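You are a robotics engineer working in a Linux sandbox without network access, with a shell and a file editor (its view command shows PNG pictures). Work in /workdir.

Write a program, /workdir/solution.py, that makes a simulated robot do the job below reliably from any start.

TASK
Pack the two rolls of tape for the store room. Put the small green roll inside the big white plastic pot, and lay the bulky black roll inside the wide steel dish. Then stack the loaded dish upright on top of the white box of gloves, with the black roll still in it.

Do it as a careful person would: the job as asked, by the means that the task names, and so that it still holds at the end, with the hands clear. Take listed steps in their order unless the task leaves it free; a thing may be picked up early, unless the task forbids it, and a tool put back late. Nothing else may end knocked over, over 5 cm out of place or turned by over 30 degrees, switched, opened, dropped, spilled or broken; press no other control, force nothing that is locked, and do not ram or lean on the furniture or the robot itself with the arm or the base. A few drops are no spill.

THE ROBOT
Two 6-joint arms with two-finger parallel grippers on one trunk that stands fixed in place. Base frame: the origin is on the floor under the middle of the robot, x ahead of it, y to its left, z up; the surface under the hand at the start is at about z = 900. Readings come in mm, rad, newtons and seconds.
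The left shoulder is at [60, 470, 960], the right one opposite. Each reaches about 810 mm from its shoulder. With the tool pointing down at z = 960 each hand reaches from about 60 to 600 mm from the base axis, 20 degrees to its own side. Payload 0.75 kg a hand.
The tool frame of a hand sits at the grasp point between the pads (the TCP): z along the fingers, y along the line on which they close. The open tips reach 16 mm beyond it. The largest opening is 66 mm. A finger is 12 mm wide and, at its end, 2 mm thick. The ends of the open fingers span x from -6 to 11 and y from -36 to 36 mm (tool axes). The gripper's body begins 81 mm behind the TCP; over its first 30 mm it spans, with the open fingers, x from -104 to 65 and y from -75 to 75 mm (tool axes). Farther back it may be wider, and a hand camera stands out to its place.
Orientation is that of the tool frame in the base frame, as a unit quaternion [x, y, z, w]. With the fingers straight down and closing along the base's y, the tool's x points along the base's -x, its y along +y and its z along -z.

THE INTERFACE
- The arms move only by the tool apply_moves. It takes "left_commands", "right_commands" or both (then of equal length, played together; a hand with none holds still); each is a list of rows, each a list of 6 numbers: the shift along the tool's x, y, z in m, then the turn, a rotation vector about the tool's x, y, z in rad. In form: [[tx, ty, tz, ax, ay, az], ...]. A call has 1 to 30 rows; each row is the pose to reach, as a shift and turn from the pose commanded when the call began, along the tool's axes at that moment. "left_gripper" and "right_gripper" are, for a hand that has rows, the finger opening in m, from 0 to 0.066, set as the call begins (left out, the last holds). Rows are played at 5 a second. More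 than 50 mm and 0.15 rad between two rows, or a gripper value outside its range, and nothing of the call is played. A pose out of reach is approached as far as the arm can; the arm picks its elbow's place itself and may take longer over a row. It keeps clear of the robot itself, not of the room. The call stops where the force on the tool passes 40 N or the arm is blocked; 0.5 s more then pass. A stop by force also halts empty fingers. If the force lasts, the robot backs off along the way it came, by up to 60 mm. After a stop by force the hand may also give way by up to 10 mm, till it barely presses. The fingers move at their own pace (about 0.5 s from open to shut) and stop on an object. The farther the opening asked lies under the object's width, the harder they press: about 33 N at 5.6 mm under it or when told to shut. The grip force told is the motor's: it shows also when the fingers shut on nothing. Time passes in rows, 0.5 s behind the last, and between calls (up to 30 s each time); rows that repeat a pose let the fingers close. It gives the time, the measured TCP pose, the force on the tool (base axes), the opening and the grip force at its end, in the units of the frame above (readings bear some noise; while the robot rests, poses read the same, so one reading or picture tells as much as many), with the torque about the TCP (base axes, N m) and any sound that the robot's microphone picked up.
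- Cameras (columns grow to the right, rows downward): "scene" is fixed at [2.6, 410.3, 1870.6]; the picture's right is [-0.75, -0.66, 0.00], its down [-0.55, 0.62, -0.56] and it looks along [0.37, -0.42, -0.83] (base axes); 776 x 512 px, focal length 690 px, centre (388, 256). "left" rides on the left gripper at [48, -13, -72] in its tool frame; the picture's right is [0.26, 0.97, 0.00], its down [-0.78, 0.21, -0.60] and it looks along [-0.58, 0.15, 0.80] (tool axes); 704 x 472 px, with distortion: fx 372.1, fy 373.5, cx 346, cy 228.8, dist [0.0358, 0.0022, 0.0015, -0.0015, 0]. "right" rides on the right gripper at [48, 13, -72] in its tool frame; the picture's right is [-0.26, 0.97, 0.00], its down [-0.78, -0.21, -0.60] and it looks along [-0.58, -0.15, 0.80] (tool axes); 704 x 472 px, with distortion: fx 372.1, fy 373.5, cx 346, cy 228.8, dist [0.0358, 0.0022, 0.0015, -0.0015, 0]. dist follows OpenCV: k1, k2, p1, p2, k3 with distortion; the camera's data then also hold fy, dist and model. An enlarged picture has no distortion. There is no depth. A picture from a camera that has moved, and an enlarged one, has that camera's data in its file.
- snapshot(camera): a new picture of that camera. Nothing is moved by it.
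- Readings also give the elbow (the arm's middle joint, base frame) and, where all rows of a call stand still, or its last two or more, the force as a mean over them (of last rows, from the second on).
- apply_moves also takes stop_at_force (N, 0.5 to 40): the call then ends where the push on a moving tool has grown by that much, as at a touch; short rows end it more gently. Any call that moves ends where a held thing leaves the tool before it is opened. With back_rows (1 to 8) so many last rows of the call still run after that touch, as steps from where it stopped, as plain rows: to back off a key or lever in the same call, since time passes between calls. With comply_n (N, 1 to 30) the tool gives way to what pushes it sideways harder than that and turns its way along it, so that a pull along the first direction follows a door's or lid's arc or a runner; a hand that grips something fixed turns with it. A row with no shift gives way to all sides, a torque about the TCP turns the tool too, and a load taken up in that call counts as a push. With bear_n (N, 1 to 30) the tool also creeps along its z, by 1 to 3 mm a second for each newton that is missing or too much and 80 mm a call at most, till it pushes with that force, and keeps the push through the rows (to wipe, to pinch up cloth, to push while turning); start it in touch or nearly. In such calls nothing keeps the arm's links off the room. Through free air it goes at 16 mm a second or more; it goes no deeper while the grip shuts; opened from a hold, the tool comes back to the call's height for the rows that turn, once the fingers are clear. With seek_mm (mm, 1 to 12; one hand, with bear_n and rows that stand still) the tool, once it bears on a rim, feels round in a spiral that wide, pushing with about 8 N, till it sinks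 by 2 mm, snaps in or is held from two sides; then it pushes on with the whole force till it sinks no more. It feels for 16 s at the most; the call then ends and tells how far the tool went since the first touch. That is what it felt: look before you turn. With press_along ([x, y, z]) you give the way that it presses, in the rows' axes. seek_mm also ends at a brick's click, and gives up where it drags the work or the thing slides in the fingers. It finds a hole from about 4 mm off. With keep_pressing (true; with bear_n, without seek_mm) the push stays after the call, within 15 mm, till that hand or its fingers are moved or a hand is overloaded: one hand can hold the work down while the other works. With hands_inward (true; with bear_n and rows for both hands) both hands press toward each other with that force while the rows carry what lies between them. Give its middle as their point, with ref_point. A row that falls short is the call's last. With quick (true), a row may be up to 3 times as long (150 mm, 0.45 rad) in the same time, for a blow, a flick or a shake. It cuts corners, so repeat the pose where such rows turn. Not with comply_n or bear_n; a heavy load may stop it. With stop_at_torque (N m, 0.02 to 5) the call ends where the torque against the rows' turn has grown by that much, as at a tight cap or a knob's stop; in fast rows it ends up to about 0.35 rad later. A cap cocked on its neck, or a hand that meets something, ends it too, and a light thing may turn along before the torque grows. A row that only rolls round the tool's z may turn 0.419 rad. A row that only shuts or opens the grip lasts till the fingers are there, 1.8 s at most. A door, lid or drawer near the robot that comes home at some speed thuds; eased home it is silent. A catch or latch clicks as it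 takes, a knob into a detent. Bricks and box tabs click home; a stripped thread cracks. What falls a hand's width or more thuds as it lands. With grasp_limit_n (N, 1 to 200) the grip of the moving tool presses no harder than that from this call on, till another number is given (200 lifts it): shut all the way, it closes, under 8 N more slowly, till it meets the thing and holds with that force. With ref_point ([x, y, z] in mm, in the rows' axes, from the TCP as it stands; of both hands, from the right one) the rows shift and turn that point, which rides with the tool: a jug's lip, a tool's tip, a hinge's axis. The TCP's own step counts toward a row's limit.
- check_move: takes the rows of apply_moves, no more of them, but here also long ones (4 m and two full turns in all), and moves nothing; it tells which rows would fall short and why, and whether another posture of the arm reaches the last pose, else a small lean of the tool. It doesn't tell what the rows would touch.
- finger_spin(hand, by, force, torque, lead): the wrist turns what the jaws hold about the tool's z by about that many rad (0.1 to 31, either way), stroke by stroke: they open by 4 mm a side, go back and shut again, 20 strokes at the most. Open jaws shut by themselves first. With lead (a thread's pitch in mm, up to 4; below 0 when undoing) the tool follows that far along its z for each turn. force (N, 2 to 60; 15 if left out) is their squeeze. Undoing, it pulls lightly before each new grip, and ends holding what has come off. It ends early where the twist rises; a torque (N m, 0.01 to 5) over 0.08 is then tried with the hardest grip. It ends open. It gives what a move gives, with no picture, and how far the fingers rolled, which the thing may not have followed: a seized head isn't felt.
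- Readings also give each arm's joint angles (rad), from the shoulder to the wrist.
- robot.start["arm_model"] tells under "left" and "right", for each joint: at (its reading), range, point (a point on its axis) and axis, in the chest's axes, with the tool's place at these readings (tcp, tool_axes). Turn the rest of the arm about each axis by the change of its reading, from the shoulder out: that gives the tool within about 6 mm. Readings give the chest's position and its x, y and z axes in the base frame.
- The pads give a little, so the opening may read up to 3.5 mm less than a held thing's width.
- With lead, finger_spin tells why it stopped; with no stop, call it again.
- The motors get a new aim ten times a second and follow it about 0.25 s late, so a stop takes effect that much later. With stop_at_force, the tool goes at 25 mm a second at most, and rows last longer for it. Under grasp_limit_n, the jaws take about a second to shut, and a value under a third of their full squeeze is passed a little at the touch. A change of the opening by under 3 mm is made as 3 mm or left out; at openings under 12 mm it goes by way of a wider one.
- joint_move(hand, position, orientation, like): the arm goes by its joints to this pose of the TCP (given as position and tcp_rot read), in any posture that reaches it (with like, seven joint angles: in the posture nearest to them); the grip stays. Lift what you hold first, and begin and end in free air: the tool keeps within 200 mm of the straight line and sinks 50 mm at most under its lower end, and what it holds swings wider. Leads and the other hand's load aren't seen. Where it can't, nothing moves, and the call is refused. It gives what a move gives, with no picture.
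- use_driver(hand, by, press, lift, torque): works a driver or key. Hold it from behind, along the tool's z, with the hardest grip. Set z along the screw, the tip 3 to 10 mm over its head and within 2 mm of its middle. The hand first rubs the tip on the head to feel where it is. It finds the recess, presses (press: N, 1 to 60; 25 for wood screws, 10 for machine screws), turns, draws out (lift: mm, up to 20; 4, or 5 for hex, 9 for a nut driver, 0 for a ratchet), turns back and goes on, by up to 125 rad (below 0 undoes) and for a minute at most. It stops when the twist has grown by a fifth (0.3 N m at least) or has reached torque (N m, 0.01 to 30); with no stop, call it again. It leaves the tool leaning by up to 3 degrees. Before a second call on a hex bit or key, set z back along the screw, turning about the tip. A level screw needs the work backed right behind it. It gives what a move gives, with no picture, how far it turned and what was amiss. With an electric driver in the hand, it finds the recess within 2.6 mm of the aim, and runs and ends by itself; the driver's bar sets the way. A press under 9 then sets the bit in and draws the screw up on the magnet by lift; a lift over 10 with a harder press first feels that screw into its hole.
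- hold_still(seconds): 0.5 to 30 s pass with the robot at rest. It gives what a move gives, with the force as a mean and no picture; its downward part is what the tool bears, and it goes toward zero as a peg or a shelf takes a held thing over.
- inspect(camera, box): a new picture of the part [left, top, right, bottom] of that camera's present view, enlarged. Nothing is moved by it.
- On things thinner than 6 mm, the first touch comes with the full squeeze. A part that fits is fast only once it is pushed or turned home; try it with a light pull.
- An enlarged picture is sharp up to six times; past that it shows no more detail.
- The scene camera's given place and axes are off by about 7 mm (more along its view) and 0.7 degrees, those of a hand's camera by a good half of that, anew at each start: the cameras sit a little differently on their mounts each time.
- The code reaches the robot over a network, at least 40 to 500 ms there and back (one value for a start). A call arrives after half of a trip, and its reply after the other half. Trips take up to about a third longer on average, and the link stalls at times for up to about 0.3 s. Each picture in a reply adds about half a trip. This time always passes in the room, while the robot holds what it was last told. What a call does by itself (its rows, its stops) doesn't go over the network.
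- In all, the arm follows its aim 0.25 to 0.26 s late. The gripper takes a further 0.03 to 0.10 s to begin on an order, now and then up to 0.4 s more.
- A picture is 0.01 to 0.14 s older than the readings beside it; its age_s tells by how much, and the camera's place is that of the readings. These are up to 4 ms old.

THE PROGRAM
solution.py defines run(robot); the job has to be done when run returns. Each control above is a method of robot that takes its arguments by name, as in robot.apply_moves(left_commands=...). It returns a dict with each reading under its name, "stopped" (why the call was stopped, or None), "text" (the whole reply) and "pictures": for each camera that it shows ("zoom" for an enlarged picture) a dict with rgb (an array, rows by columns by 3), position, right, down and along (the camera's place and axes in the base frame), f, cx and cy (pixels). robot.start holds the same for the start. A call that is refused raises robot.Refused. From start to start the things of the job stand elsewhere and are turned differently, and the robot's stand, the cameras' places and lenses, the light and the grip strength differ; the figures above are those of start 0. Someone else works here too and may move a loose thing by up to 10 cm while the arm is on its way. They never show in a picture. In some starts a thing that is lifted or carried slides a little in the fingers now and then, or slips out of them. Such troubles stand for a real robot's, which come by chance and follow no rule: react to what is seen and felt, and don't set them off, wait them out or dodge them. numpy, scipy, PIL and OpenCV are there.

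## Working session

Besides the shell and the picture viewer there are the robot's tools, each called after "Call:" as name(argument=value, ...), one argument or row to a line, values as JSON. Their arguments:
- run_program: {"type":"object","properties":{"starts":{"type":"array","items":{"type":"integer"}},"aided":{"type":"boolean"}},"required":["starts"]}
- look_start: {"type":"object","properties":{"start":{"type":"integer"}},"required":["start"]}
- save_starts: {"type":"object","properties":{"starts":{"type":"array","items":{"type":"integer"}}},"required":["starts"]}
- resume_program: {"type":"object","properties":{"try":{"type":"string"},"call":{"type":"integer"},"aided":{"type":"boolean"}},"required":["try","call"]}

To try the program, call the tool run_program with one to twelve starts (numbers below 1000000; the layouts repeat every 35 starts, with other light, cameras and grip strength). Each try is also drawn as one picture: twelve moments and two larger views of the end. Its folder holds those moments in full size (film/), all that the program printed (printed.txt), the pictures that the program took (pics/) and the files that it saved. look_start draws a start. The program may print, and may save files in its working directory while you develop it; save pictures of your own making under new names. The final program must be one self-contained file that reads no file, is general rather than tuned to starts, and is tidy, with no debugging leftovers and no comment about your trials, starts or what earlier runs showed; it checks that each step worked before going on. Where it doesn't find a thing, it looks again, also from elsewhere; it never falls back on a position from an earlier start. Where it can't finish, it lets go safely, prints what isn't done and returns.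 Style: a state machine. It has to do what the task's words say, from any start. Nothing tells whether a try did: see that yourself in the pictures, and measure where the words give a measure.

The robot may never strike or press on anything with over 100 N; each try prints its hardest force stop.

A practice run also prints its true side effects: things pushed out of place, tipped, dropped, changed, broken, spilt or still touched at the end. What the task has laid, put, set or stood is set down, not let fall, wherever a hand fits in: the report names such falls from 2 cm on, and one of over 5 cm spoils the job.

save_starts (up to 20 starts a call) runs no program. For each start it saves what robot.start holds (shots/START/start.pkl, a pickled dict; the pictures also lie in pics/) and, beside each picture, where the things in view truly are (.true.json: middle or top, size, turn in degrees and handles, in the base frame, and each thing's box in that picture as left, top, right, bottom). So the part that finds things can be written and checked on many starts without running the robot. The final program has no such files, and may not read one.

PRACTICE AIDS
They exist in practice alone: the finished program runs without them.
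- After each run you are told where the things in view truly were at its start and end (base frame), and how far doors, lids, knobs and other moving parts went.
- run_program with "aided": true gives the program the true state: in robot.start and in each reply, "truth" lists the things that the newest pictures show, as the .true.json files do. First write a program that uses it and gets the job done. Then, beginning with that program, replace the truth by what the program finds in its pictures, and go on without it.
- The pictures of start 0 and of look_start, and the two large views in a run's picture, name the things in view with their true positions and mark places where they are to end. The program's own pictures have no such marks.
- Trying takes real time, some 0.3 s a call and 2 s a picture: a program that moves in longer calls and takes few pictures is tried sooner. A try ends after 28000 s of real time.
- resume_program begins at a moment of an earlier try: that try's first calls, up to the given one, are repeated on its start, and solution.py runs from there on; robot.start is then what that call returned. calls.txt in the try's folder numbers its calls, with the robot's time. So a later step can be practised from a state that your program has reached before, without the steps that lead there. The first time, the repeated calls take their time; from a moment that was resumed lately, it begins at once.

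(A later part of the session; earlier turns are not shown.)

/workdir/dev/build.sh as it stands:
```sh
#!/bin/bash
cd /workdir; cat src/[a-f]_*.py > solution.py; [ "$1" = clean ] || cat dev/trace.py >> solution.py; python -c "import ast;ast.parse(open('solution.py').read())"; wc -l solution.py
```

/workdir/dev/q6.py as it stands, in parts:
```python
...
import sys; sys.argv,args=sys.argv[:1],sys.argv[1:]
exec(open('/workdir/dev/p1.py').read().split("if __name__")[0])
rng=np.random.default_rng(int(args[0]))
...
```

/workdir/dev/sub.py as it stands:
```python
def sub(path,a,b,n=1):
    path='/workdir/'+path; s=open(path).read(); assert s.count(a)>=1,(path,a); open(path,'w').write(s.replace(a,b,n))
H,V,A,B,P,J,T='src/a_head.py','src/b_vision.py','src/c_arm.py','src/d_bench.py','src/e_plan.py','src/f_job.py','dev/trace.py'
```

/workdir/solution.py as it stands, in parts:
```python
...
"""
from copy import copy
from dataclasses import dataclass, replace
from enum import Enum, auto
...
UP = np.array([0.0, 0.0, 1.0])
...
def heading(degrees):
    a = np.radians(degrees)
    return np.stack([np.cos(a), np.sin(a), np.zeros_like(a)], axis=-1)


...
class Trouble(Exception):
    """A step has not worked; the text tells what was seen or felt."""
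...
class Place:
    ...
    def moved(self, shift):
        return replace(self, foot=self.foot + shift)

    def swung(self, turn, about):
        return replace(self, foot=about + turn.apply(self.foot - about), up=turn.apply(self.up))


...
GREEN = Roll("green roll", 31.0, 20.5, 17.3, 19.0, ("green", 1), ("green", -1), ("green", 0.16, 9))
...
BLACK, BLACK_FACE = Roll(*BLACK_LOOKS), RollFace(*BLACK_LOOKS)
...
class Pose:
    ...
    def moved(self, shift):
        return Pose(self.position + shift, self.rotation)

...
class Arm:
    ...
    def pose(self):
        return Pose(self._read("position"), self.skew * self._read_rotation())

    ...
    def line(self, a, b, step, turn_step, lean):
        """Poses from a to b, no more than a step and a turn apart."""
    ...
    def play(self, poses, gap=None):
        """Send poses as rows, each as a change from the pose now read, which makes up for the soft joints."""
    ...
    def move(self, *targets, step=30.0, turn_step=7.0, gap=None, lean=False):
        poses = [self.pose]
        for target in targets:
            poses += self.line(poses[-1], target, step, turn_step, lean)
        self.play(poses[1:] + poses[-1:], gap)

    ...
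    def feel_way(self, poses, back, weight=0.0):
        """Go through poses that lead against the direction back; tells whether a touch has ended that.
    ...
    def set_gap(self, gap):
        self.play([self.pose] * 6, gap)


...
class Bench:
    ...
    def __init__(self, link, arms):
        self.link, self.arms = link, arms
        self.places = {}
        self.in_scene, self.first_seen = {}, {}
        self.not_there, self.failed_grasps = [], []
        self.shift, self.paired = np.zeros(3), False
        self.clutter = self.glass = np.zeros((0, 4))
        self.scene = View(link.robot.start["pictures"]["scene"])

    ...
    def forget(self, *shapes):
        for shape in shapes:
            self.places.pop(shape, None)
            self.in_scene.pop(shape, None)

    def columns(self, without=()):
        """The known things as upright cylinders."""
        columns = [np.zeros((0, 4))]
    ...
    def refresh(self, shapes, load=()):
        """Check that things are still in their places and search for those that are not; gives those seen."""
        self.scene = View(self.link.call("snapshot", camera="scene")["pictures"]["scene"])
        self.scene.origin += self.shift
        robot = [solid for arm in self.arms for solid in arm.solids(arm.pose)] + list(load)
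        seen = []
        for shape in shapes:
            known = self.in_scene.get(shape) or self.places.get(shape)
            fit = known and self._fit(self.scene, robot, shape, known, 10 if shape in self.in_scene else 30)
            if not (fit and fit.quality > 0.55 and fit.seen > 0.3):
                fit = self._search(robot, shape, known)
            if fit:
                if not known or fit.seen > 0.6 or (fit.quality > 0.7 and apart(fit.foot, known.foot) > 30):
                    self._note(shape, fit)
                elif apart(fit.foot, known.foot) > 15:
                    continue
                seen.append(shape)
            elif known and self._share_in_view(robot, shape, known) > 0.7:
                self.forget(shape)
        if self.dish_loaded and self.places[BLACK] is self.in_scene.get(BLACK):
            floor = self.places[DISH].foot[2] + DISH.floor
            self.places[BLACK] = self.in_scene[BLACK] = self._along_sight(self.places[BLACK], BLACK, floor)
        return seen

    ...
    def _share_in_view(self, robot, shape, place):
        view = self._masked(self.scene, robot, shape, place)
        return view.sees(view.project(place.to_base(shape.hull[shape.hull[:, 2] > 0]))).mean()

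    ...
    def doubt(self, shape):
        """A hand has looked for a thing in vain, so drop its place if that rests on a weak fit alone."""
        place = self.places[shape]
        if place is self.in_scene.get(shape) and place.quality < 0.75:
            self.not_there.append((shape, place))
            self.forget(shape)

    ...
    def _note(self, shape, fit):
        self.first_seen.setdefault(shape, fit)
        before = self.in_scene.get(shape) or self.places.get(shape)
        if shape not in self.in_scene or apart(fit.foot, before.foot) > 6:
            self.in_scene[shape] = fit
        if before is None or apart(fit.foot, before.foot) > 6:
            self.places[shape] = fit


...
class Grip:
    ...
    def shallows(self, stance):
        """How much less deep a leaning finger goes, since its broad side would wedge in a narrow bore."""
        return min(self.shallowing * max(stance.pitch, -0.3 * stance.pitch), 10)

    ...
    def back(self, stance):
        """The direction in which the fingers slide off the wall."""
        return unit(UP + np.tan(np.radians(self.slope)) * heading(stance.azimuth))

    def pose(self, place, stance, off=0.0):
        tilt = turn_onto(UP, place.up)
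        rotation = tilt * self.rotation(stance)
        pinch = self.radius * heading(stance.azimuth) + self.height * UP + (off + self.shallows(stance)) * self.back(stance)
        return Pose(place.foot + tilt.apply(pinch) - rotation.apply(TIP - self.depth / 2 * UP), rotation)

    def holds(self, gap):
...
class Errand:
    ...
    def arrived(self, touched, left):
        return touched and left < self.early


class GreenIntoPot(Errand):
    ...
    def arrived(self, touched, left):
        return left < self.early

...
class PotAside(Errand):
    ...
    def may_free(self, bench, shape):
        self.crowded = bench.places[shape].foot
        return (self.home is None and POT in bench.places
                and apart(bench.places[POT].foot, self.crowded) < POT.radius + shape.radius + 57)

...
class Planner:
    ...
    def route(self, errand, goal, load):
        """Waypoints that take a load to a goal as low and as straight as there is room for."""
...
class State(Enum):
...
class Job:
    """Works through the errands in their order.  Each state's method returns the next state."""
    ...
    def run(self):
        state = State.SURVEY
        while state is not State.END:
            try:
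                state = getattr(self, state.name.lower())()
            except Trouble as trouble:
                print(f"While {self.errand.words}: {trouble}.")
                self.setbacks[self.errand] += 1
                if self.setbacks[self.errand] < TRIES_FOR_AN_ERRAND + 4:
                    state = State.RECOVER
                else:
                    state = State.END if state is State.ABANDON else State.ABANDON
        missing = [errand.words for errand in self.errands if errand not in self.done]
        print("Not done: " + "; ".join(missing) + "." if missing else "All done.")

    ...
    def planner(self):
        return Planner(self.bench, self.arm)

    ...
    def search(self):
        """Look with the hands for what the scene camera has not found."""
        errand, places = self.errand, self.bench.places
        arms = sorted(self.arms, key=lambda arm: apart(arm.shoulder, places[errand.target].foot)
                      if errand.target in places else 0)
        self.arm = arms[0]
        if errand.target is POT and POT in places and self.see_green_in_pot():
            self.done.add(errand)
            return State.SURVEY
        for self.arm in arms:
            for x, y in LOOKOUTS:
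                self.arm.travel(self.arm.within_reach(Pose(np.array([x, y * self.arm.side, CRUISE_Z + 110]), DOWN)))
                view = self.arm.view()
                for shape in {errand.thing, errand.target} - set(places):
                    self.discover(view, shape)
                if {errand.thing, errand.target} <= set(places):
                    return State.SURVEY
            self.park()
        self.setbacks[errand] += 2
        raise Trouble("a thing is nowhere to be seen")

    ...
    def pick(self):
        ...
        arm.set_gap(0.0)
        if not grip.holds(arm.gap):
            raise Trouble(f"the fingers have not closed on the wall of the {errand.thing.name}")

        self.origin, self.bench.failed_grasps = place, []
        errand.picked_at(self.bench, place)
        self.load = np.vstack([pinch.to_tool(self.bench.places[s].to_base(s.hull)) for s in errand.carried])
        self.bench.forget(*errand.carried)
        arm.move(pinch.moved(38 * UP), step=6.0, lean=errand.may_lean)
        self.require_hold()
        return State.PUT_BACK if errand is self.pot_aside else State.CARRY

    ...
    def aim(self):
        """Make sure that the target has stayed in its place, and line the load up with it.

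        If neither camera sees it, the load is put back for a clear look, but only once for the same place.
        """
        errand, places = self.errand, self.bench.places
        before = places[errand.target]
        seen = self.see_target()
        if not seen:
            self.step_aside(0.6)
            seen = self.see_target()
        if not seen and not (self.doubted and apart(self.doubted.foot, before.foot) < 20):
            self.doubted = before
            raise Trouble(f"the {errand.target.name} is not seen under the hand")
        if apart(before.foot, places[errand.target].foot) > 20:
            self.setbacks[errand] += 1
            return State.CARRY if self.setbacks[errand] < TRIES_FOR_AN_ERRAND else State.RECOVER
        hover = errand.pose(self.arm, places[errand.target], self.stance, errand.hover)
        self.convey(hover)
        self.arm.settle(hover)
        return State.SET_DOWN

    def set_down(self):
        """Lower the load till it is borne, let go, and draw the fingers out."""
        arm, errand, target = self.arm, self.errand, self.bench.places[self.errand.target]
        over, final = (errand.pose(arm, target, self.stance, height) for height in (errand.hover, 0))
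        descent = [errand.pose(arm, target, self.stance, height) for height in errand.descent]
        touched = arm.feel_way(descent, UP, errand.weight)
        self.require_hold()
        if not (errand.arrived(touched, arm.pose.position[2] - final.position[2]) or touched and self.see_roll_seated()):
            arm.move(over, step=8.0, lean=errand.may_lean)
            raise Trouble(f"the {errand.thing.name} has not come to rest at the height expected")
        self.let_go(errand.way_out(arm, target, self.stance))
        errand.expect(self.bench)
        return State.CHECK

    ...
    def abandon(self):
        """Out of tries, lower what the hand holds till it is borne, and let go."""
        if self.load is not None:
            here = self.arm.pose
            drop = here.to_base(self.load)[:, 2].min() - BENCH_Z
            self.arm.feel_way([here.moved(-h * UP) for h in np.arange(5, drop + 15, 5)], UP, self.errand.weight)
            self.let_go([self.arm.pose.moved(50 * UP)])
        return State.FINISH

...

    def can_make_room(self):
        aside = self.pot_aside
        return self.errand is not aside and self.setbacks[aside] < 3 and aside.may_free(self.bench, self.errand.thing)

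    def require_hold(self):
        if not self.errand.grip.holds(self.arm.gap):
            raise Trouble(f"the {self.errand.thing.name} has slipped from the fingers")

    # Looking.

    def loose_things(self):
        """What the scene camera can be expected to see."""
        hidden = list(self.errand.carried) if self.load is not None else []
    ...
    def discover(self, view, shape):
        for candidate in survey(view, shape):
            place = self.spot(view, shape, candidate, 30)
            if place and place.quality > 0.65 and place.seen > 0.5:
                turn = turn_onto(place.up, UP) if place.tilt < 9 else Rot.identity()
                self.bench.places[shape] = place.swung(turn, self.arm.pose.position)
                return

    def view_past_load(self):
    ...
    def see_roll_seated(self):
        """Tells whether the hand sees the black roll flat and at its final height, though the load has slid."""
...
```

```bash
cd /workdir && cp -r src dev/src_026 && python - <<'EOF'
import sys; sys.path.insert(0,'/workdir/dev')
from sub import *
sub(P,'''        pinch = self.radius * heading(stance.azimuth) + self.height * UP + (off + self.shallows(stance)) * self.back(stance)
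''','''        pinch = self.radius * heading(stance.azimuth) + self.height * UP
        pinch += (off + self.shallows(stance)) * self.back(stance)
''')
# things that only a hand has found
sub(B,'''        self.in_scene, self.first_seen = {}, {}
''','''        self.in_scene, self.first_seen, self.found_by_hand = {}, {}, set()
''')
sub(B,'''            self.in_scene.pop(shape, None)

''','''            self.in_scene.pop(shape, None)
            self.found_by_hand.discard(shape)

''')
sub(B,'''            elif known and self._share_in_view(robot, shape, known) > 0.7:
''','''            elif known and shape not in self.found_by_hand and self._share_in_view(robot, shape, known) > 0.7:
''')
sub(B,'''        """A hand has looked for a thing in vain, so drop its place if that rests on a weak fit alone."""
        place = self.places[shape]
        if place is self.in_scene.get(shape) and place.quality < 0.75:
''','''        """A hand has looked for a thing in vain, so drop its place unless the scene camera can settle that."""
        place = self.places[shape]
        if shape in self.found_by_hand or (place is self.in_scene.get(shape) and place.quality < 0.75):
''')
sub(B,'''        self.first_seen.setdefault(shape, fit)
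''','''        self.first_seen.setdefault(shape, fit)
        self.found_by_hand.discard(shape)
''')
sub(J,'''                self.bench.places[shape] = place.swung(turn, self.arm.pose.position)
''','''                self.bench.places[shape] = place.swung(turn, self.arm.pose.position)
                self.bench.found_by_hand.add(shape)
''')
sub(J,'''        errand, places = self.errand, self.bench.places
        arms = sorted(''','''        errand, places = self.errand, self.bench.places
        self.setbacks[errand] += 1
        arms = sorted(''')
sub(J,'''        self.setbacks[errand] += 2
''','''        self.setbacks[errand] += 1
''')
sub(J,'''                    state = State.END if state is State.ABANDON else State.ABANDON
''','''                    state = State.END if state in (State.ABANDON, State.FINISH) else State.ABANDON
''')
sub(J,'''            self.arm.feel_way([here.moved(-h * UP) for h in np.arange(5, drop + 15, 5)], UP, self.errand.weight)
''','''            with suppress(Trouble):
                self.arm.feel_way([here.moved(-h * UP) for h in np.arange(5, drop + 15, 5)], UP, self.errand.weight)
''')
sub(H,'''from copy import copy
''','''from contextlib import suppress
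from copy import copy
''')
sub(J,'''    def can_make_room(self):
        aside = self.pot_aside
        return self.errand is not aside and self.setbacks[aside] < 3 and aside.may_free(self.bench, self.errand.thing)

''','')
sub(J,'''            raise Trouble(f"the {self.errand.thing.name} has slipped from the fingers")
''','''            raise Trouble(f"the {self.errand.thing.name} has slipped from the fingers")

    def can_make_room(self):
        aside = self.pot_aside
        return self.errand is not aside and self.setbacks[aside] < 3 and aside.may_free(self.bench, self.errand.thing)
''')
EOF
dev/build.sh clean; awk 'length>120{print FILENAME": "FNR": "length}' src/*.py
python - <<'EOF'
import ast,re,collections
s=open('/workdir/solution.py').read(); t=ast.parse(s)
names=collections.Counter(re.findall(r'[A-Za-z_][A-Za-z_0-9]*',s))
for n in ast.walk(t):
    if isinstance(n,(ast.FunctionDef,ast.ClassDef)) and names[n.name]<2: print('unused def',n.name)
    if isinstance(n,ast.Name) and isinstance(n.ctx,ast.Store) and names[n.id]<2: print('unused name',n.id)
    if isinstance(n,ast.Attribute) and isinstance(n.ctx,ast.Store) and names[n.attr]<2: print('unused attr',n.attr)
    if isinstance(n,ast.alias) and names[n.asname or n.name]<2: print('unused import',n.name)
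for f in ast.walk(t):
    if isinstance(f,ast.FunctionDef):
        st={n.id for n in ast.walk(f) if isinstance(n,ast.Name) and isinstance(n.ctx,ast.Store)}
        ld={n.id for n in ast.walk(f) if isinstance(n,ast.Name) and isinstance(n.ctx,ast.Load)}
        u=st-ld-{'_'}
        if u: print(f.name,f.lineno,'unused local',u)
        a={x.arg for x in f.args.args}-ld-{'self'}
        if a: print(f.name,f.lineno,'unused arg',a)
EOF
grep -h -A1 "gap .* grip" runs/02[05]_*/trace.txt | grep -B1 "hold gap" | grep -v "^--" | paste - - | awk '{gsub(/[\[\]]/," "); print $2, $7, $13, $13-$7}' | sort -k4 -n | head -30
```

```text
1875 solution.py
src/f_job.py: 187: 121
unused def preview
unused def pick
unused def carry
unused def set_down
unused def check
unused def recover
unused def put_back
unused def abandon
unused def finish
patches 327 unused arg {'eye'}
patches 341 unused arg {'eye'}
patches 355 unused arg {'eye'}
patches 385 unused arg {'eye'}
pose 1162 unused arg {'arm'}
way_out 1165 unused arg {'target'}
picked_at 1177 unused arg {'bench', 'place'}
arrived 1214 unused arg {'touched'}
expect 1217 unused arg {'bench'}
seems_done 1220 unused arg {'bench'}
spots 1301 unused arg {'origin'}
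16.9 921.8 922.6 0.8
15.6 926.8 928.1 1.3
23.8 931.2 935.6 4.4
24.3 936.4 941.5 5.1
3.4 937.7 943.9 6.2
4.9 933. 939.4 6.4
3.7 938.1 944.6 6.5
5.8 919.6 926.2 6.6
3.3 930.8 938. 7.2
2.9 928.4 935.9 7.5
3.5 931.5 939.1 7.6
24.6 935.7 944. 8.3
24.1 936.3 944.9 8.6
4.8 931.6 940.3 8.7
2.9 932.4 941.9 9.5
2.9 933. 942.5 9.5
4.2 937.6 947.6 10
3.9 941.5 951.9 10.4
3.2 932.7 943.8 11.1
15.3 925.8 937.8 12
13.8 923. 935.3 12.3
14.9 921.8 934.1 12.3
13.8 922.4 934.8 12.4
2.9 928.3 942.7 14.4
2.4 930.3 945. 14.7
3.1 928.4 943.5 15.1
15.2 916.5 932.3 15.8
4.0 930.6 947.1 16.5
2.4 928.6 946.6 18
13.4 922.4 941.3 18.9
```

```bash
cd /workdir && for r in 017_start52 019_start54 020_start1203 020_start1304; do echo == $r; grep -B9 -A12 "STOP" runs/$r/trace.txt | cut -c1-230; done; grep -h -A1 "gap .* grip" runs/02[05]_*/trace.txt | grep -B1 "hold gap" | grep -v "^--" | paste - - | awk '{gsub(/[\[\]]/," "); printf "%s:%.0f ", $2, $13-$7}'
```

```text
== 017_start52
   [171] confirm dish [344.7 -74.3 907.2] tilt1.9 q0.84 s0.54 aim [347.4 -76.4 907.2] 8  TRUE [357.0, -63.0] z900.0 t0
   [174] hand black roll [353.2 -73.  920.3] tilt0.3 q1.00 s0.74 near [353.9 -72.6 919.4]  TRUE [359.0, -65.0] z914.0 t0
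   [174] confirm dish [350.3 -71.2 907.3] tilt0.3 q0.79 s0.44 aim [350.5 -70.8 906.3] 4  TRUE [357.0, -63.0] z900.0 t0
   [180] last black roll [352.9 -73.1 920.8] tilt0.1 q0.81 s0.57 d [-0.2  0.2  0.1]
   feel False 966:2.8/4 958:2.5/7 946:0.9/6 940:-2.4/5 xy [-0.8  1.8]
   gap 2.9 grip 23 [363.1  -2.4 937.3]
   hold gap 2.9 [362.5  -0.4 946.7]  TRUE [355.0, -59.0] z907.0 t2  TRUE [590.0, 70.0] z900.0 t0
[191] t334 CARRY dish left Stance(azimuth=75, side=-1, pitch=24)
   glance [-25.   0.  30.]
   STOP stopped in row 6 (left hand): the held thing left the tool; the commanded pose is now the measured one
While stacking the loaded dish on the box of gloves: the left arm was stopped: stopped in row 6 (left hand): the held thing left the tool; the commanded pose is now the measured one.
[194] t338 RECOVER dish left 
   gap 14.9 grip 0 [ 365.9   -6.  1030.2]
[197] t345 SURVEY dish left 
   [202] zoom black roll [348.5 -72.5 900. ] tilt0.0 q0.70 s1.00
   scene black roll [348.5 -72.5 900. ] tilt0.0 q0.70 s1.00  TRUE [356.0, -66.0] z914.0 t0
   scene dish [343.4 -69.9 900. ] tilt0.0 q0.80 s0.75  TRUE [354.0, -62.0] z900.0 t0
[203] t354 PREVIEW dish left 
   [206] hand box of gloves [590.4  70.5 902.6] tilt1.8 q0.88 s0.80 near [582.3  65.4 903.5]  TRUE [590.0, 70.0] z900.0 t0
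   shift [-19.6  -8.5   0. ]
[207] t364 PICK dish left 
   [209] hand black roll [346.1 -77.7 921.7] tilt2.1 q0.98 s1.00 near [346.6 -72.3 914. ]  TRUE [356.0, -66.0] z914.0 t0
== 019_start54
   [108] confirm dish [333.7 -93.4 897.5] tilt1.2 q0.97 s0.63 aim [334.4 -91.1 897.2] 8  TRUE [337.0, -90.0] z900.0 t0
   [111] hand black roll [339.1 -90.2 912.5] tilt0.3 q1.00 s0.67 near [338.  -89.1 912.1]  TRUE [338.0, -88.0] z914.0 t0
   [111] confirm dish [338.6 -92.3 898.7] tilt0.4 q0.93 s0.34 aim [338.3 -92.4 898.5] 4  TRUE [337.0, -90.0] z900.0 t0
   [117] last black roll [339.3 -90.4 912.3] tilt0.0 q1.00 s0.46 d [-0.2 -0.2 -0.6]
   feel False 957:8.0/6 949:0.9/7 937:0.0/7 931:-0.7/7 xy [-0.1  0.2]
   gap 2.5 grip 24 [ 280.1 -131.7  927.9]
   hold gap 4.2 [ 277.1 -135.3  950.6]  TRUE [334.0, -93.0] z896.0 t6  TRUE [540.0, -30.0] z900.0 t0
[124] t200 CARRY dish right Stance(azimuth=210, side=-1, pitch=24)
   glance [ 25.  -43.3  30. ]
   STOP stopped in row 8 (right hand): the held thing left the tool; the commanded pose is now the measured one
While stacking the loaded dish on the box of gloves: the right arm was stopped: stopped in row 8 (right hand): the held thing left the tool; the commanded pose is now the measured one.
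[127] t204 RECOVER dish right 
   gap 15.0 grip 0 [ 280.5 -132.  1051.5]
[130] t211 SURVEY dish right 
   scene black roll [ 311.6 -104.9  900. ] tilt0.0 q0.80 s1.00  TRUE [308.0, -105.0] z914.0 t0
   scene dish [ 308.1 -107.8  900. ] tilt0.0 q0.93 s0.76  TRUE [308.0, -106.0] z900.0 t0
[134] t215 PREVIEW dish right 
   [136] hand box of gloves [543.5 -31.2 895. ] tilt1.5 q0.95 s0.76 near [538.5 -33.2 892.8]  TRUE [540.0, -30.0] z900.0 t0
   [139] zoom box of gloves [558.2 -20.9 900. ] tilt0.0 q0.38 s0.43
   [139] search box of gloves none
   shift [-7.5 -6.9  0. ]
[139] t224 PICK dish right 
== 020_start1203
   [101] confirm dish [355.9 -68.1 899.9] tilt1.2 q0.94 o0.94 s0.59 aim [359.2 -69.1 899.4] 8  TRUE [361.0, -70.0] z900.0 t0
   [104] hand black roll [363.1 -70.1 913.9] tilt0.6 q1.00 o1.00 s0.70 near [362.9 -68.9 914.6]  TRUE [364.0, -71.0] z914.0 t0
   [104] confirm dish [359.9 -69.4 900.3] tilt0.7 q0.85 o0.85 s0.37 aim [359.6 -69.2 899.9] 4  TRUE [361.0, -70.0] z900.0 t0
   [109] last black roll [363.5 -69.5 915.1] tilt0.1 q1.00 o1.00 s0.65 d [-0.3  0.2  0.2]
   feel False 960:2.2/4 951:3.7/6 940:0.0/5 933:-1.1/5 xy [-0.1 -0.5]
   gap 2.4 grip 34 [ 302.4 -108.5  930.3]
   hold gap 2.5 [ 298.8 -113.   945. ]  TRUE [357.0, -76.0] z910.0 t2  TRUE [540.0, -30.0] z900.0 t0
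[116] t164 CARRY dish right Stance(azimuth=210, side=-1, pitch=24)
   glance [ 21.7 -12.5   0. ]
   STOP stopped in row 7 (right hand): the held thing left the tool; the commanded pose is now the measured one
While stacking the loaded dish on the box of gloves: the right arm was stopped: stopped in row 7 (right hand): the held thing left the tool; the commanded pose is now the measured one.
[119] t167 RECOVER dish right 
   gap 15.0 grip 0 [ 301.4 -108.5 1033.4]
[122] t173 SURVEY dish right 
   scene black roll [336.7 -93.  900. ] tilt0.0 q0.77 o0.77 s1.00  TRUE [339.0, -90.0] z914.0 t0
   scene dish [334.7 -85.8 900. ] tilt0.0 q0.90 o0.90 s0.73  TRUE [341.0, -87.0] z900.0 t0
[127] t177 PREVIEW dish right 
   [129] hand box of gloves [541.3 -28.6 898.7] tilt1.5 q0.95 o0.95 s0.83 near [535.8 -29.5 896.1]  TRUE [540.0, -30.0] z900.0 t0
   shift [-17.7  -5.3   0. ]
[130] t184 PICK dish right 
   [132] hand black roll [333.6 -88.3 913.5] tilt1.0 q1.00 o1.00 s1.00 near [332.4 -89.7 914. ]  TRUE [339.0, -90.0] z914.0 t0
   [132] confirm dish [335.5 -84.6 899.9] tilt1.1 q0.98 o0.98 s0.58 aim [333.3 -88.3 899.5] 8  TRUE [341.0, -87.0] z900.0 t0
== 020_start1304
   [115] confirm dish [331.9 -70.3 900.7] tilt1.0 q0.96 o0.96 s0.56 aim [327.7 -70.7 900.6] 8  TRUE [335.0, -69.0] z900.0 t0
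   [119] hand black roll [339.7 -72.2 926.7] tilt2.8 q1.00 o1.00 s0.50 near [330.3 -71.9 915.3]  TRUE [331.0, -69.0] z914.0 t0
   [119] confirm dish [344.5 -69.1 912.8] tilt2.9 q0.40 o0.40 s0.11 aim [344.5 -71.4 912.7] 4  TRUE [335.0, -69.0] z900.0 t0
   [125] last black roll [336.9 -77.9 921.5] tilt0.1 q0.54 o1.00 s0.57 d [ 0.4 -3.6 -0.7]
   feel False 968:12.1/4 960:1.5/4 949:-1.2/6 942:1.6/8 xy [0.4 0.1]
   gap 3.9 grip 31 [271.9 -95.8 941.5]
   hold gap 4.5 [ 266.6 -100.7  951.9]  TRUE [328.0, -78.0] z899.0 t3  TRUE [590.0, 20.0] z900.0 t0
[134] t262 CARRY dish right Stance(azimuth=195, side=1, pitch=-46)
   glance [  0. -50.   0.]
   STOP stopped in row 7 (right hand): the held thing left the tool; the commanded pose is now the measured one
While stacking the loaded dish on the box of gloves: the right arm was stopped: stopped in row 7 (right hand): the held thing left the tool; the commanded pose is now the measured one.
[137] t267 RECOVER dish right 
   gap 15.0 grip 0 [ 270.5  -95.7 1039.9]
[140] t274 SURVEY dish right 
   scene black roll [316.2 -72.4 900. ] tilt0.0 q0.80 o0.80 s0.98  TRUE [307.0, -84.0] z914.0 t0
   scene dish [311.6 -81.8 900. ] tilt0.0 q1.00 o1.00 s0.45  TRUE [310.0, -83.0] z900.0 t0
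[146] t285 PREVIEW dish left 
   [148] hand box of gloves [592.2  18.3 896.5] tilt0.5 q0.97 o0.97 s0.87 near [589.4  18.3 900.8]  TRUE [590.0, 20.0] z900.0 t0
   shift [ 9.6 -5.8  0. ]
[149] t296 PICK dish left 
   [151] hand black roll [313.3 -83.9 910.9] tilt0.7 q0.99 o0.99 s1.00 near [309.9 -84.  914. ]  TRUE [307.0, -84.0] z914.0 t0
   [151] confirm dish [317.2 -83.1 897.1] tilt0.7 q0.91 o0.91 s0.30 aim [313.5 -83.9 896.9] 8  TRUE [310.0, -83.0] z900.0 t0
14.0:20 17.3:24 5.8:7 14.7:28 18.7:23 3.7:6 13.8:12 19.3:26 2.4:15 2.5:25 16.9:1 19.2:23 3.9:10 2.9:8 15.6:1 18.2:26 2.9:14 17.8:25 3.5:8 13.4:19 17.2:19 2.9:10 14.5:27 19.1:20 3.3:7 14.2:29 19.9:23 3.4:6 14.6:23 17.3:24 3.2:11 13.4:23 13.7:23 18.2:24 4.8:9 13.4:28 18.7:32 4.2:10 14.9:12 20.2:22 4.0:16 16.1:35 17.2:24 3.1:15 15.2:16 19.4:25 3.4:24 13.6:22 17.8:26 4.9:6 12.9:22 19.2:26 2.4:18 2.2:27 13.8:12 22.7:19 2.9:10 13.7:34 17.3:28 5.3:24 15.3:12 24.3:5 24.6:8 24.1:9 23.8:4 3.3:20 
```

```bash
cd /workdir && python - <<'EOF'
import sys; sys.path.insert(0,'/workdir/dev')
from sub import *
sub(J,'''        arm.move(pinch.moved(38 * UP), step=6.0, lean=errand.may_lean)
        self.require_hold()
''','''        for _ in range(3):
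            if arm.pose.position[2] < pinch.position[2] + 18:
                arm.move(pinch.moved(38 * UP), step=6.0, lean=errand.may_lean)
        self.require_hold()
''')
sub(J,'''        if not (errand.arrived(touched, arm.pose.position[2] - final.position[2]) or touched and self.see_roll_seated()):
''','''        left = arm.pose.position[2] - final.position[2]
        if not (errand.arrived(touched, left) or (touched and self.see_roll_seated())):
''')
EOF
cat > dev/inj_drop.py <<'EOF'

_dropped=set()
_oconv=Job.convey
def _conv(self,goal):
    e=self.errand
    if e not in _dropped and e.thing in (GREEN,BLACK):
        _dropped.add(e)
        w=self.planner.route(e,goal,self.load)
        poses=[self.arm.pose]
        for t in w: poses+=self.arm.line(poses[-1],t,e.speed,5.0,e.may_lean)
        self.arm.play(poses[1:5]+poses[4:5])
        print('   INJECT drop at',self.arm.pose.position)
        self.arm.set_gap(self.arm.gap+9); self.arm.set_gap(0.0)
        raise Trouble('injected drop')
    _oconv(self,goal)
Job.convey=_conv
_oc=Job.check
def _chk(self):
    r=_oc(self); return State.FINISH if r is State.SURVEY and self.errand.thing is BLACK else r
Job.check=_chk
EOF
dev/build.sh; cat dev/inj_drop.py >> solution.py
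```

```text
1965 solution.py
```

Call:
run_program(
  starts=[0,2,5,7,12,25],
  aided=true,
)

```text
start 0: the program ran to its end; ended at 246 s after 172 calls; force stops 0; side effects: none; picture: runs/027_start0/film.png
truly, at the start (base frame, mm): insulating tape middle [630.0, 272.0, 909.0], turned -135.0 degrees; waste water pot middle [354.0, 149.0, 965.0], turned 116.0 degrees; duct tape middle [311.0, -222.0, 924.0], turned -86.0 degrees; parts dish top [390.0, -30.0, 914.0], turned -90.0 degrees; steel parts dish middle [390.0, -30.0, 921.0], turned -90.0 degrees; box of nitrile gloves middle [540.0, 70.0, 933.0], turned -90.0 degrees; coarse filter middle [565.0, -455.0, 950.0], turned -99.0 degrees; beaker middle [550.0, 400.0, 947.0], turned -90.0 degrees; absolute filter middle [545.0, -360.0, 950.0], turned -86.0 degrees; salt pot middle [570.0, 510.0, 930.0], turned -90.0 degrees; weighing dish middle [530.0, 615.0, 912.0], turned -90.0 degrees; clogged filter middle [570.0, -270.0, 950.0], turned -77.0 degrees; flask of salt water middle [690.0, 390.0, 972.0], turned -90.0 degrees; memory card middle [530.0, -180.0, 902.0], turned -78.0 degrees
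truly, at the end (base frame, mm): insulating tape middle [364.0, 158.0, 913.0], turned -174.0 degrees; waste water pot middle [352.0, 149.0, 965.0], turned 115.0 degrees; duct tape middle [395.0, -33.0, 938.0], turned -90.0 degrees; parts dish top [392.0, -31.0, 914.0], turned -90.0 degrees; steel parts dish middle [392.0, -31.0, 921.0], turned -90.0 degrees; box of nitrile gloves middle [540.0, 70.0, 933.0], turned -90.0 degrees; coarse filter middle [565.0, -455.0, 950.0], turned -99.0 degrees; absolute filter middle [545.0, -360.0, 950.0], turned -86.0 degrees; clogged filter middle [570.0, -270.0, 950.0], turned -77.0 degrees; salt pot middle [570.0, 510.0, 930.0], turned -90.0 degrees; beaker middle [550.0, 400.0, 947.0], turned -90.0 degrees
truly, parts that move: generator head turns from 0 (shut) to 100 (open) degrees: -0 at the start, -0 to -0 on the way, -0 at the end; generator switch turns from -12 (shut) to 12 (open) degrees: -12 at the start, -12 to -12 on the way, -12 at the end; cleaner spray trigger turns from 0 (shut) to 20 (open) degrees: -0 at the start, -0 to -0 on the way, -0 at the end; top drawer slides from 0 (shut) to 475 (open) mm: 0 at the start, 0 to 0 on the way, 0 at the end; fan switch turns from -12 (shut) to 12 (open) degrees: -12 at the start, -12 to -12 on the way, -12 at the end; fan speed dial turns from -120 (shut) to 120 (open) degrees: -120 at the start, -120 to -120 on the way, -120 at the end; second drawer slides from 0 (shut) to 475 (open) mm: 0 at the start, 0 to 0 on the way, 0 at the end
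While putting the green roll inside the pot: injected drop.
While laying the black roll inside the dish: injected drop.
Not done: stacking the loaded dish on the box of gloves.

start 2: the program ran to its end; ended at 257 s after 177 calls; force stops 0; side effects: none; picture: runs/027_start2/film.png
truly, at the start (base frame, mm): insulating tape middle [435.0, 306.0, 909.0], turned 162.0 degrees; waste water pot middle [289.0, 227.0, 965.0], turned 8.0 degrees; duct tape middle [315.0, -313.0, 924.0], turned -7.0 degrees; parts dish top [311.0, -38.0, 914.0], turned -32.0 degrees; steel parts dish middle [311.0, -38.0, 921.0], turned -32.0 degrees; box of nitrile gloves middle [540.0, 70.0, 933.0], turned -90.0 degrees; coarse filter middle [565.0, -455.0, 950.0], turned -99.0 degrees; beaker middle [550.0, 400.0, 947.0], turned -90.0 degrees; absolute filter middle [545.0, -360.0, 950.0], turned -86.0 degrees; salt pot middle [570.0, 510.0, 930.0], turned -90.0 degrees; weighing dish middle [530.0, 615.0, 912.0], turned -90.0 degrees; clogged filter middle [570.0, -270.0, 950.0], turned -77.0 degrees; memory card middle [530.0, -180.0, 902.0], turned -78.0 degrees; flask of salt water middle [690.0, 390.0, 972.0], turned -90.0 degrees
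truly, at the end (base frame, mm): insulating tape middle [300.0, 238.0, 913.0], turned 123.0 degrees; waste water pot middle [289.0, 226.0, 965.0], turned 7.0 degrees; duct tape middle [309.0, -40.0, 938.0], turned 11.0 degrees; parts dish top [311.0, -38.0, 914.0], turned -31.0 degrees; steel parts dish middle [311.0, -38.0, 921.0], turned -31.0 degrees; box of nitrile gloves middle [540.0, 70.0, 933.0], turned -90.0 degrees; coarse filter middle [565.0, -455.0, 950.0], turned -99.0 degrees; absolute filter middle [545.0, -360.0, 950.0], turned -86.0 degrees; weighing dish middle [530.0, 615.0, 912.0], turned -90.0 degrees; clogged filter middle [570.0, -270.0, 950.0], turned -77.0 degrees; salt pot middle [570.0, 510.0, 930.0], turned -90.0 degrees; beaker middle [550.0, 400.0, 947.0], turned -90.0 degrees
truly, parts that move: cleaner spray trigger turns from 0 (shut) to 20 (open) degrees: -0 at the start, -0 to -0 on the way, -0 at the end; lab balance tare button slides from 0 (shut) to 2 (open) mm: -0 at the start, -0 to -0 on the way, -0 at the end; generator switch turns from -12 (shut) to 12 (open) degrees: -12 at the start, -12 to -12 on the way, -12 at the end; generator head turns from 0 (shut) to 100 (open) degrees: -0 at the start, -0 to -0 on the way, -0 at the end; top drawer slides from 0 (shut) to 475 (open) mm: 0 at the start, 0 to 0 on the way, 0 at the end; fan switch turns from -12 (shut) to 12 (open) degrees: -12 at the start, -12 to -12 on the way, -12 at the end; fan speed dial turns from -120 (shut) to 120 (open) degrees: -120 at the start, -120 to -120 on the way, -120 at the end; second drawer slides from 0 (shut) to 475 (open) mm: 0 at the start, 0 to 0 on the way, 0 at the end
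While putting the green roll inside the pot: injected drop.
While laying the black roll inside the dish: injected drop.
While laying the black roll inside the dish: the black roll is no longer under the hand.
Not done: stacking the loaded dish on the box of gloves.

start 5: the program ran to its end; ended at 471 s after 303 calls; force stops 0; side effects: none; picture: runs/027_start5/film.png
truly, at the start (base frame, mm): insulating tape middle [639.0, 170.0, 909.0], turned 48.0 degrees; waste water pot middle [306.0, 145.0, 965.0], turned -136.0 degrees; duct tape middle [349.0, -350.0, 924.0], turned -171.0 degrees; parts dish top [308.0, -55.0, 914.0], turned -13.0 degrees; steel parts dish middle [308.0, -55.0, 921.0], turned -13.0 degrees; box of nitrile gloves middle [540.0, -30.0, 933.0], turned -90.0 degrees; absolute filter middle [545.0, -460.0, 950.0], turned -86.0 degrees; weighing dish middle [530.0, 515.0, 912.0], turned -90.0 degrees; coarse filter middle [565.0, -555.0, 950.0], turned -99.0 degrees; clogged filter middle [570.0, -370.0, 950.0], turned -77.0 degrees; salt pot middle [570.0, 410.0, 930.0], turned -90.0 degrees; beaker middle [550.0, 300.0, 947.0], turned -90.0 degrees; spare jar middle [430.0, 750.0, 939.0], turned -90.0 degrees; memory card middle [530.0, -280.0, 902.0], turned -78.0 degrees; stirring spoon middle [590.0, 660.0, 907.0], turned -83.0 degrees
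truly, at the end (base frame, mm): insulating tape middle [315.0, 161.0, 913.0], turned 13.0 degrees; waste water pot middle [306.0, 146.0, 965.0], turned -136.0 degrees; duct tape middle [304.0, -55.0, 938.0], turned -111.0 degrees; parts dish top [308.0, -55.0, 914.0], turned -13.0 degrees; steel parts dish middle [308.0, -55.0, 921.0], turned -13.0 degrees; box of nitrile gloves middle [540.0, -30.0, 933.0], turned -90.0 degrees; weighing dish middle [530.0, 515.0, 912.0], turned -90.0 degrees; salt pot middle [570.0, 410.0, 930.0], turned -90.0 degrees; beaker middle [550.0, 300.0, 947.0], turned -90.0 degrees; spare jar middle [430.0, 750.0, 939.0], turned -90.0 degrees; stirring spoon middle [590.0, 660.0, 907.0], turned -83.0 degrees
truly, parts that move: cleaner spray trigger turns from 0 (shut) to 20 (open) degrees: -0 at the start, -0 to -0 on the way, -0 at the end; generator head turns from 0 (shut) to 100 (open) degrees: -0 at the start, -0 to -0 on the way, -0 at the end; generator switch turns from -12 (shut) to 12 (open) degrees: -12 at the start, -12 to -12 on the way, -12 at the end; lab balance tare button slides from 0 (shut) to 2 (open) mm: -0 at the start, -0 to -0 on the way, -0 at the end; lab balance side door slides from 0 (shut) to 108 (open) mm: 0 at the start, 0 to 0 on the way, 0 at the end; top drawer slides from 0 (shut) to 475 (open) mm: 0 at the start, 0 to 0 on the way, 0 at the end; fan speed dial turns from -120 (shut) to 120 (open) degrees: -120 at the start, -120 to -120 on the way, -120 at the end; second drawer slides from 0 (shut) to 475 (open) mm: 0 at the start, 0 to 0 on the way, 0 at the end
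While putting the green roll inside the pot: the left arm was stopped: stopped in row 7 (left hand): the held thing left the tool; the commanded pose is now the measured one.
While putting the green roll inside the pot: injected drop.
While putting the green roll inside the pot: the left arm was stopped: stopped in row 8 (left hand): the held thing left the tool; the commanded pose is now the measured one.
While laying the black roll inside the dish: the black roll is no longer under the hand.
While laying the black roll inside the dish: the black roll is no longer under the hand.
While laying the black roll inside the dish: the right arm was stopped: stopped in row 5 (right hand): the held thing left the tool; the commanded pose is now the measured one.
While laying the black roll inside the dish: the black roll is no longer under the hand.
Not done: stacking the loaded dish on the box of gloves.

start 7: the program ran to its end; ended at 305 s after 177 calls; force stops 0; side effects: none; picture: runs/027_start7/film.png
truly, at the start (base frame, mm): insulating tape middle [408.0, 299.0, 909.0], turned 132.0 degrees; waste water pot middle [376.0, 159.0, 965.0], turned 154.0 degrees; duct tape middle [398.0, -273.0, 924.0], turned 166.0 degrees; parts dish top [357.0, -79.0, 914.0], turned 34.0 degrees; steel parts dish middle [357.0, -79.0, 921.0], turned 34.0 degrees; box of nitrile gloves middle [540.0, 70.0, 933.0], turned -90.0 degrees; coarse filter middle [565.0, -455.0, 950.0], turned -99.0 degrees; beaker middle [550.0, 400.0, 947.0], turned -90.0 degrees; absolute filter middle [545.0, -360.0, 950.0], turned -86.0 degrees; salt pot middle [570.0, 510.0, 930.0], turned -90.0 degrees; weighing dish middle [530.0, 615.0, 912.0], turned -90.0 degrees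; clogged filter middle [570.0, -270.0, 950.0], turned -77.0 degrees; memory card middle [530.0, -180.0, 902.0], turned -78.0 degrees; flask of salt water middle [690.0, 390.0, 972.0], turned -90.0 degrees
truly, at the end (base frame, mm): insulating tape middle [362.0, 165.0, 913.0], turned 101.0 degrees; waste water pot middle [376.0, 159.0, 965.0], turned 154.0 degrees; duct tape middle [359.0, -76.0, 938.0], turned 167.0 degrees; parts dish top [357.0, -79.0, 914.0], turned 34.0 degrees; steel parts dish middle [357.0, -79.0, 921.0], turned 34.0 degrees; box of nitrile gloves middle [540.0, 70.0, 933.0], turned -90.0 degrees; coarse filter middle [565.0, -455.0, 950.0], turned -99.0 degrees; absolute filter middle [545.0, -360.0, 950.0], turned -86.0 degrees; beaker middle [550.0, 400.0, 947.0], turned -90.0 degrees; salt pot middle [570.0, 510.0, 930.0], turned -90.0 degrees; weighing dish middle [530.0, 615.0, 912.0], turned -90.0 degrees; clogged filter middle [570.0, -270.0, 950.0], turned -77.0 degrees
truly, parts that move: generator switch turns from -12 (shut) to 12 (open) degrees: -12 at the start, -12 to -12 on the way, -12 at the end; generator head turns from 0 (shut) to 100 (open) degrees: -0 at the start, -0 to -0 on the way, -0 at the end; cleaner spray trigger turns from 0 (shut) to 20 (open) degrees: -0 at the start, -0 to -0 on the way, -0 at the end; top drawer slides from 0 (shut) to 475 (open) mm: 0 at the start, 0 to 0 on the way, 0 at the end; fan speed dial turns from -120 (shut) to 120 (open) degrees: -120 at the start, -120 to -120 on the way, -120 at the end; second drawer slides from 0 (shut) to 475 (open) mm: 0 at the start, 0 to 0 on the way, 0 at the end; fan switch turns from -12 (shut) to 12 (open) degrees: -12 at the start, -12 to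 -12 on the way, -12 at the end
While putting the green roll inside the pot: injected drop.
While laying the black roll inside the dish: injected drop.
Not done: stacking the loaded dish on the box of gloves.

start 12: the program ran to its end; ended at 409 s after 281 calls; force stops 0; side effects: none; picture: runs/027_start12/film.png
truly, at the start (base frame, mm): insulating tape middle [532.0, 198.0, 909.0], turned 94.0 degrees; waste water pot middle [354.0, 190.0, 965.0], turned -149.0 degrees; duct tape middle [402.0, -264.0, 924.0], turned -85.0 degrees; parts dish top [405.0, -67.0, 914.0], turned -166.0 degrees; steel parts dish middle [405.0, -67.0, 921.0], turned -166.0 degrees; box of nitrile gloves middle [590.0, 20.0, 933.0], turned -90.0 degrees; absolute filter middle [595.0, -410.0, 950.0], turned -86.0 degrees; coarse filter middle [615.0, -505.0, 950.0], turned -99.0 degrees; weighing dish middle [580.0, 565.0, 912.0], turned -90.0 degrees; beaker middle [600.0, 350.0, 947.0], turned -90.0 degrees; salt pot middle [620.0, 460.0, 930.0], turned -90.0 degrees; clogged filter middle [620.0, -320.0, 950.0], turned -77.0 degrees; spare jar middle [480.0, 800.0, 939.0], turned -90.0 degrees
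truly, at the end (base frame, mm): insulating tape middle [346.0, 206.0, 913.0], turned 66.0 degrees; waste water pot middle [354.0, 190.0, 965.0], turned -149.0 degrees; duct tape middle [404.0, -67.0, 938.0], turned 89.0 degrees; parts dish top [406.0, -68.0, 914.0], turned -164.0 degrees; steel parts dish middle [406.0, -68.0, 921.0], turned -164.0 degrees; box of nitrile gloves middle [590.0, 20.0, 933.0], turned -90.0 degrees; absolute filter middle [595.0, -410.0, 950.0], turned -86.0 degrees; coarse filter middle [615.0, -505.0, 950.0], turned -99.0 degrees; clogged filter middle [620.0, -320.0, 950.0], turned -77.0 degrees; weighing dish middle [580.0, 565.0, 912.0], turned -90.0 degrees; memory card middle [580.0, -230.0, 902.0], turned -78.0 degrees
truly, parts that move: generator switch turns from -12 (shut) to 12 (open) degrees: -12 at the start, -12 to -12 on the way, -12 at the end; cleaner spray trigger turns from 0 (shut) to 20 (open) degrees: -0 at the start, -0 to -0 on the way, -0 at the end; generator head turns from 0 (shut) to 100 (open) degrees: -0 at the start, -0 to -0 on the way, -0 at the end; lab balance tare button slides from 0 (shut) to 2 (open) mm: -0 at the start, -0 to -0 on the way, -0 at the end; top drawer slides from 0 (shut) to 475 (open) mm: 0 at the start, 0 to 0 on the way, 0 at the end; fan switch turns from -12 (shut) to 12 (open) degrees: -12 at the start, -12 to -12 on the way, -12 at the end; fan speed dial turns from -120 (shut) to 120 (open) degrees: -120 at the start, -120 to -120 on the way, -120 at the end; second drawer slides from 0 (shut) to 475 (open) mm: 0 at the start, 0 to 0 on the way, 0 at the end
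While putting the green roll inside the pot: injected drop.
While putting the green roll inside the pot: the green roll is no longer under the hand.
While laying the black roll inside the dish: injected drop.
While laying the black roll inside the dish: the black roll has not come to rest at the height expected.
Not done: stacking the loaded dish on the box of gloves.

start 25: the program ran to its end; ended at 278 s after 187 calls; force stops 0; side effects: none; picture: runs/027_start25/film.png
truly, at the start (base frame, mm): insulating tape middle [642.0, 291.0, 909.0], turned -143.0 degrees; waste water pot middle [417.0, 314.0, 965.0], turned 105.0 degrees; duct tape middle [418.0, -268.0, 924.0], turned -52.0 degrees; parts dish top [372.0, 46.0, 914.0], turned 105.0 degrees; steel parts dish middle [372.0, 46.0, 921.0], turned 105.0 degrees; box of nitrile gloves middle [581.0, 112.0, 933.0], turned -96.0 degrees; beaker middle [600.0, 450.0, 947.0], turned -90.0 degrees; coarse filter middle [615.0, -405.0, 950.0], turned -99.0 degrees; absolute filter middle [595.0, -310.0, 950.0], turned -86.0 degrees; salt pot middle [620.0, 560.0, 930.0], turned -90.0 degrees; weighing dish middle [580.0, 665.0, 912.0], turned -90.0 degrees
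truly, at the end (base frame, mm): insulating tape middle [415.0, 302.0, 913.0], turned -133.0 degrees; waste water pot middle [417.0, 314.0, 965.0], turned 105.0 degrees; duct tape middle [382.0, 38.0, 938.0], turned -41.0 degrees; parts dish top [381.0, 41.0, 914.0], turned 95.0 degrees; steel parts dish middle [381.0, 41.0, 921.0], turned 95.0 degrees; box of nitrile gloves middle [564.0, 29.0, 933.0], turned -97.0 degrees; coarse filter middle [615.0, -405.0, 950.0], turned -99.0 degrees; absolute filter middle [595.0, -310.0, 950.0], turned -86.0 degrees; weighing dish middle [580.0, 665.0, 912.0], turned -90.0 degrees
truly, parts that move: generator switch turns from -12 (shut) to 12 (open) degrees: -12 at the start, -12 to -12 on the way, -12 at the end; generator head turns from 0 (shut) to 100 (open) degrees: -0 at the start, -0 to -0 on the way, -0 at the end; cleaner spray trigger turns from 0 (shut) to 20 (open) degrees: -0 at the start, -0 to -0 on the way, -0 at the end; top drawer slides from 0 (shut) to 475 (open) mm: 0 at the start, 0 to 0 on the way, 0 at the end; fan speed dial turns from -120 (shut) to 120 (open) degrees: -120 at the start, -120 to -120 on the way, -120 at the end; fan switch turns from -12 (shut) to 12 (open) degrees: -12 at the start, -12 to -12 on the way, -12 at the end; second drawer slides from 0 (shut) to 475 (open) mm: 0 at the start, 0 to 0 on the way, 0 at the end
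While putting the green roll inside the pot: injected drop.
While laying the black roll inside the dish: injected drop.
Not done: stacking the loaded dish on the box of gloves.
```

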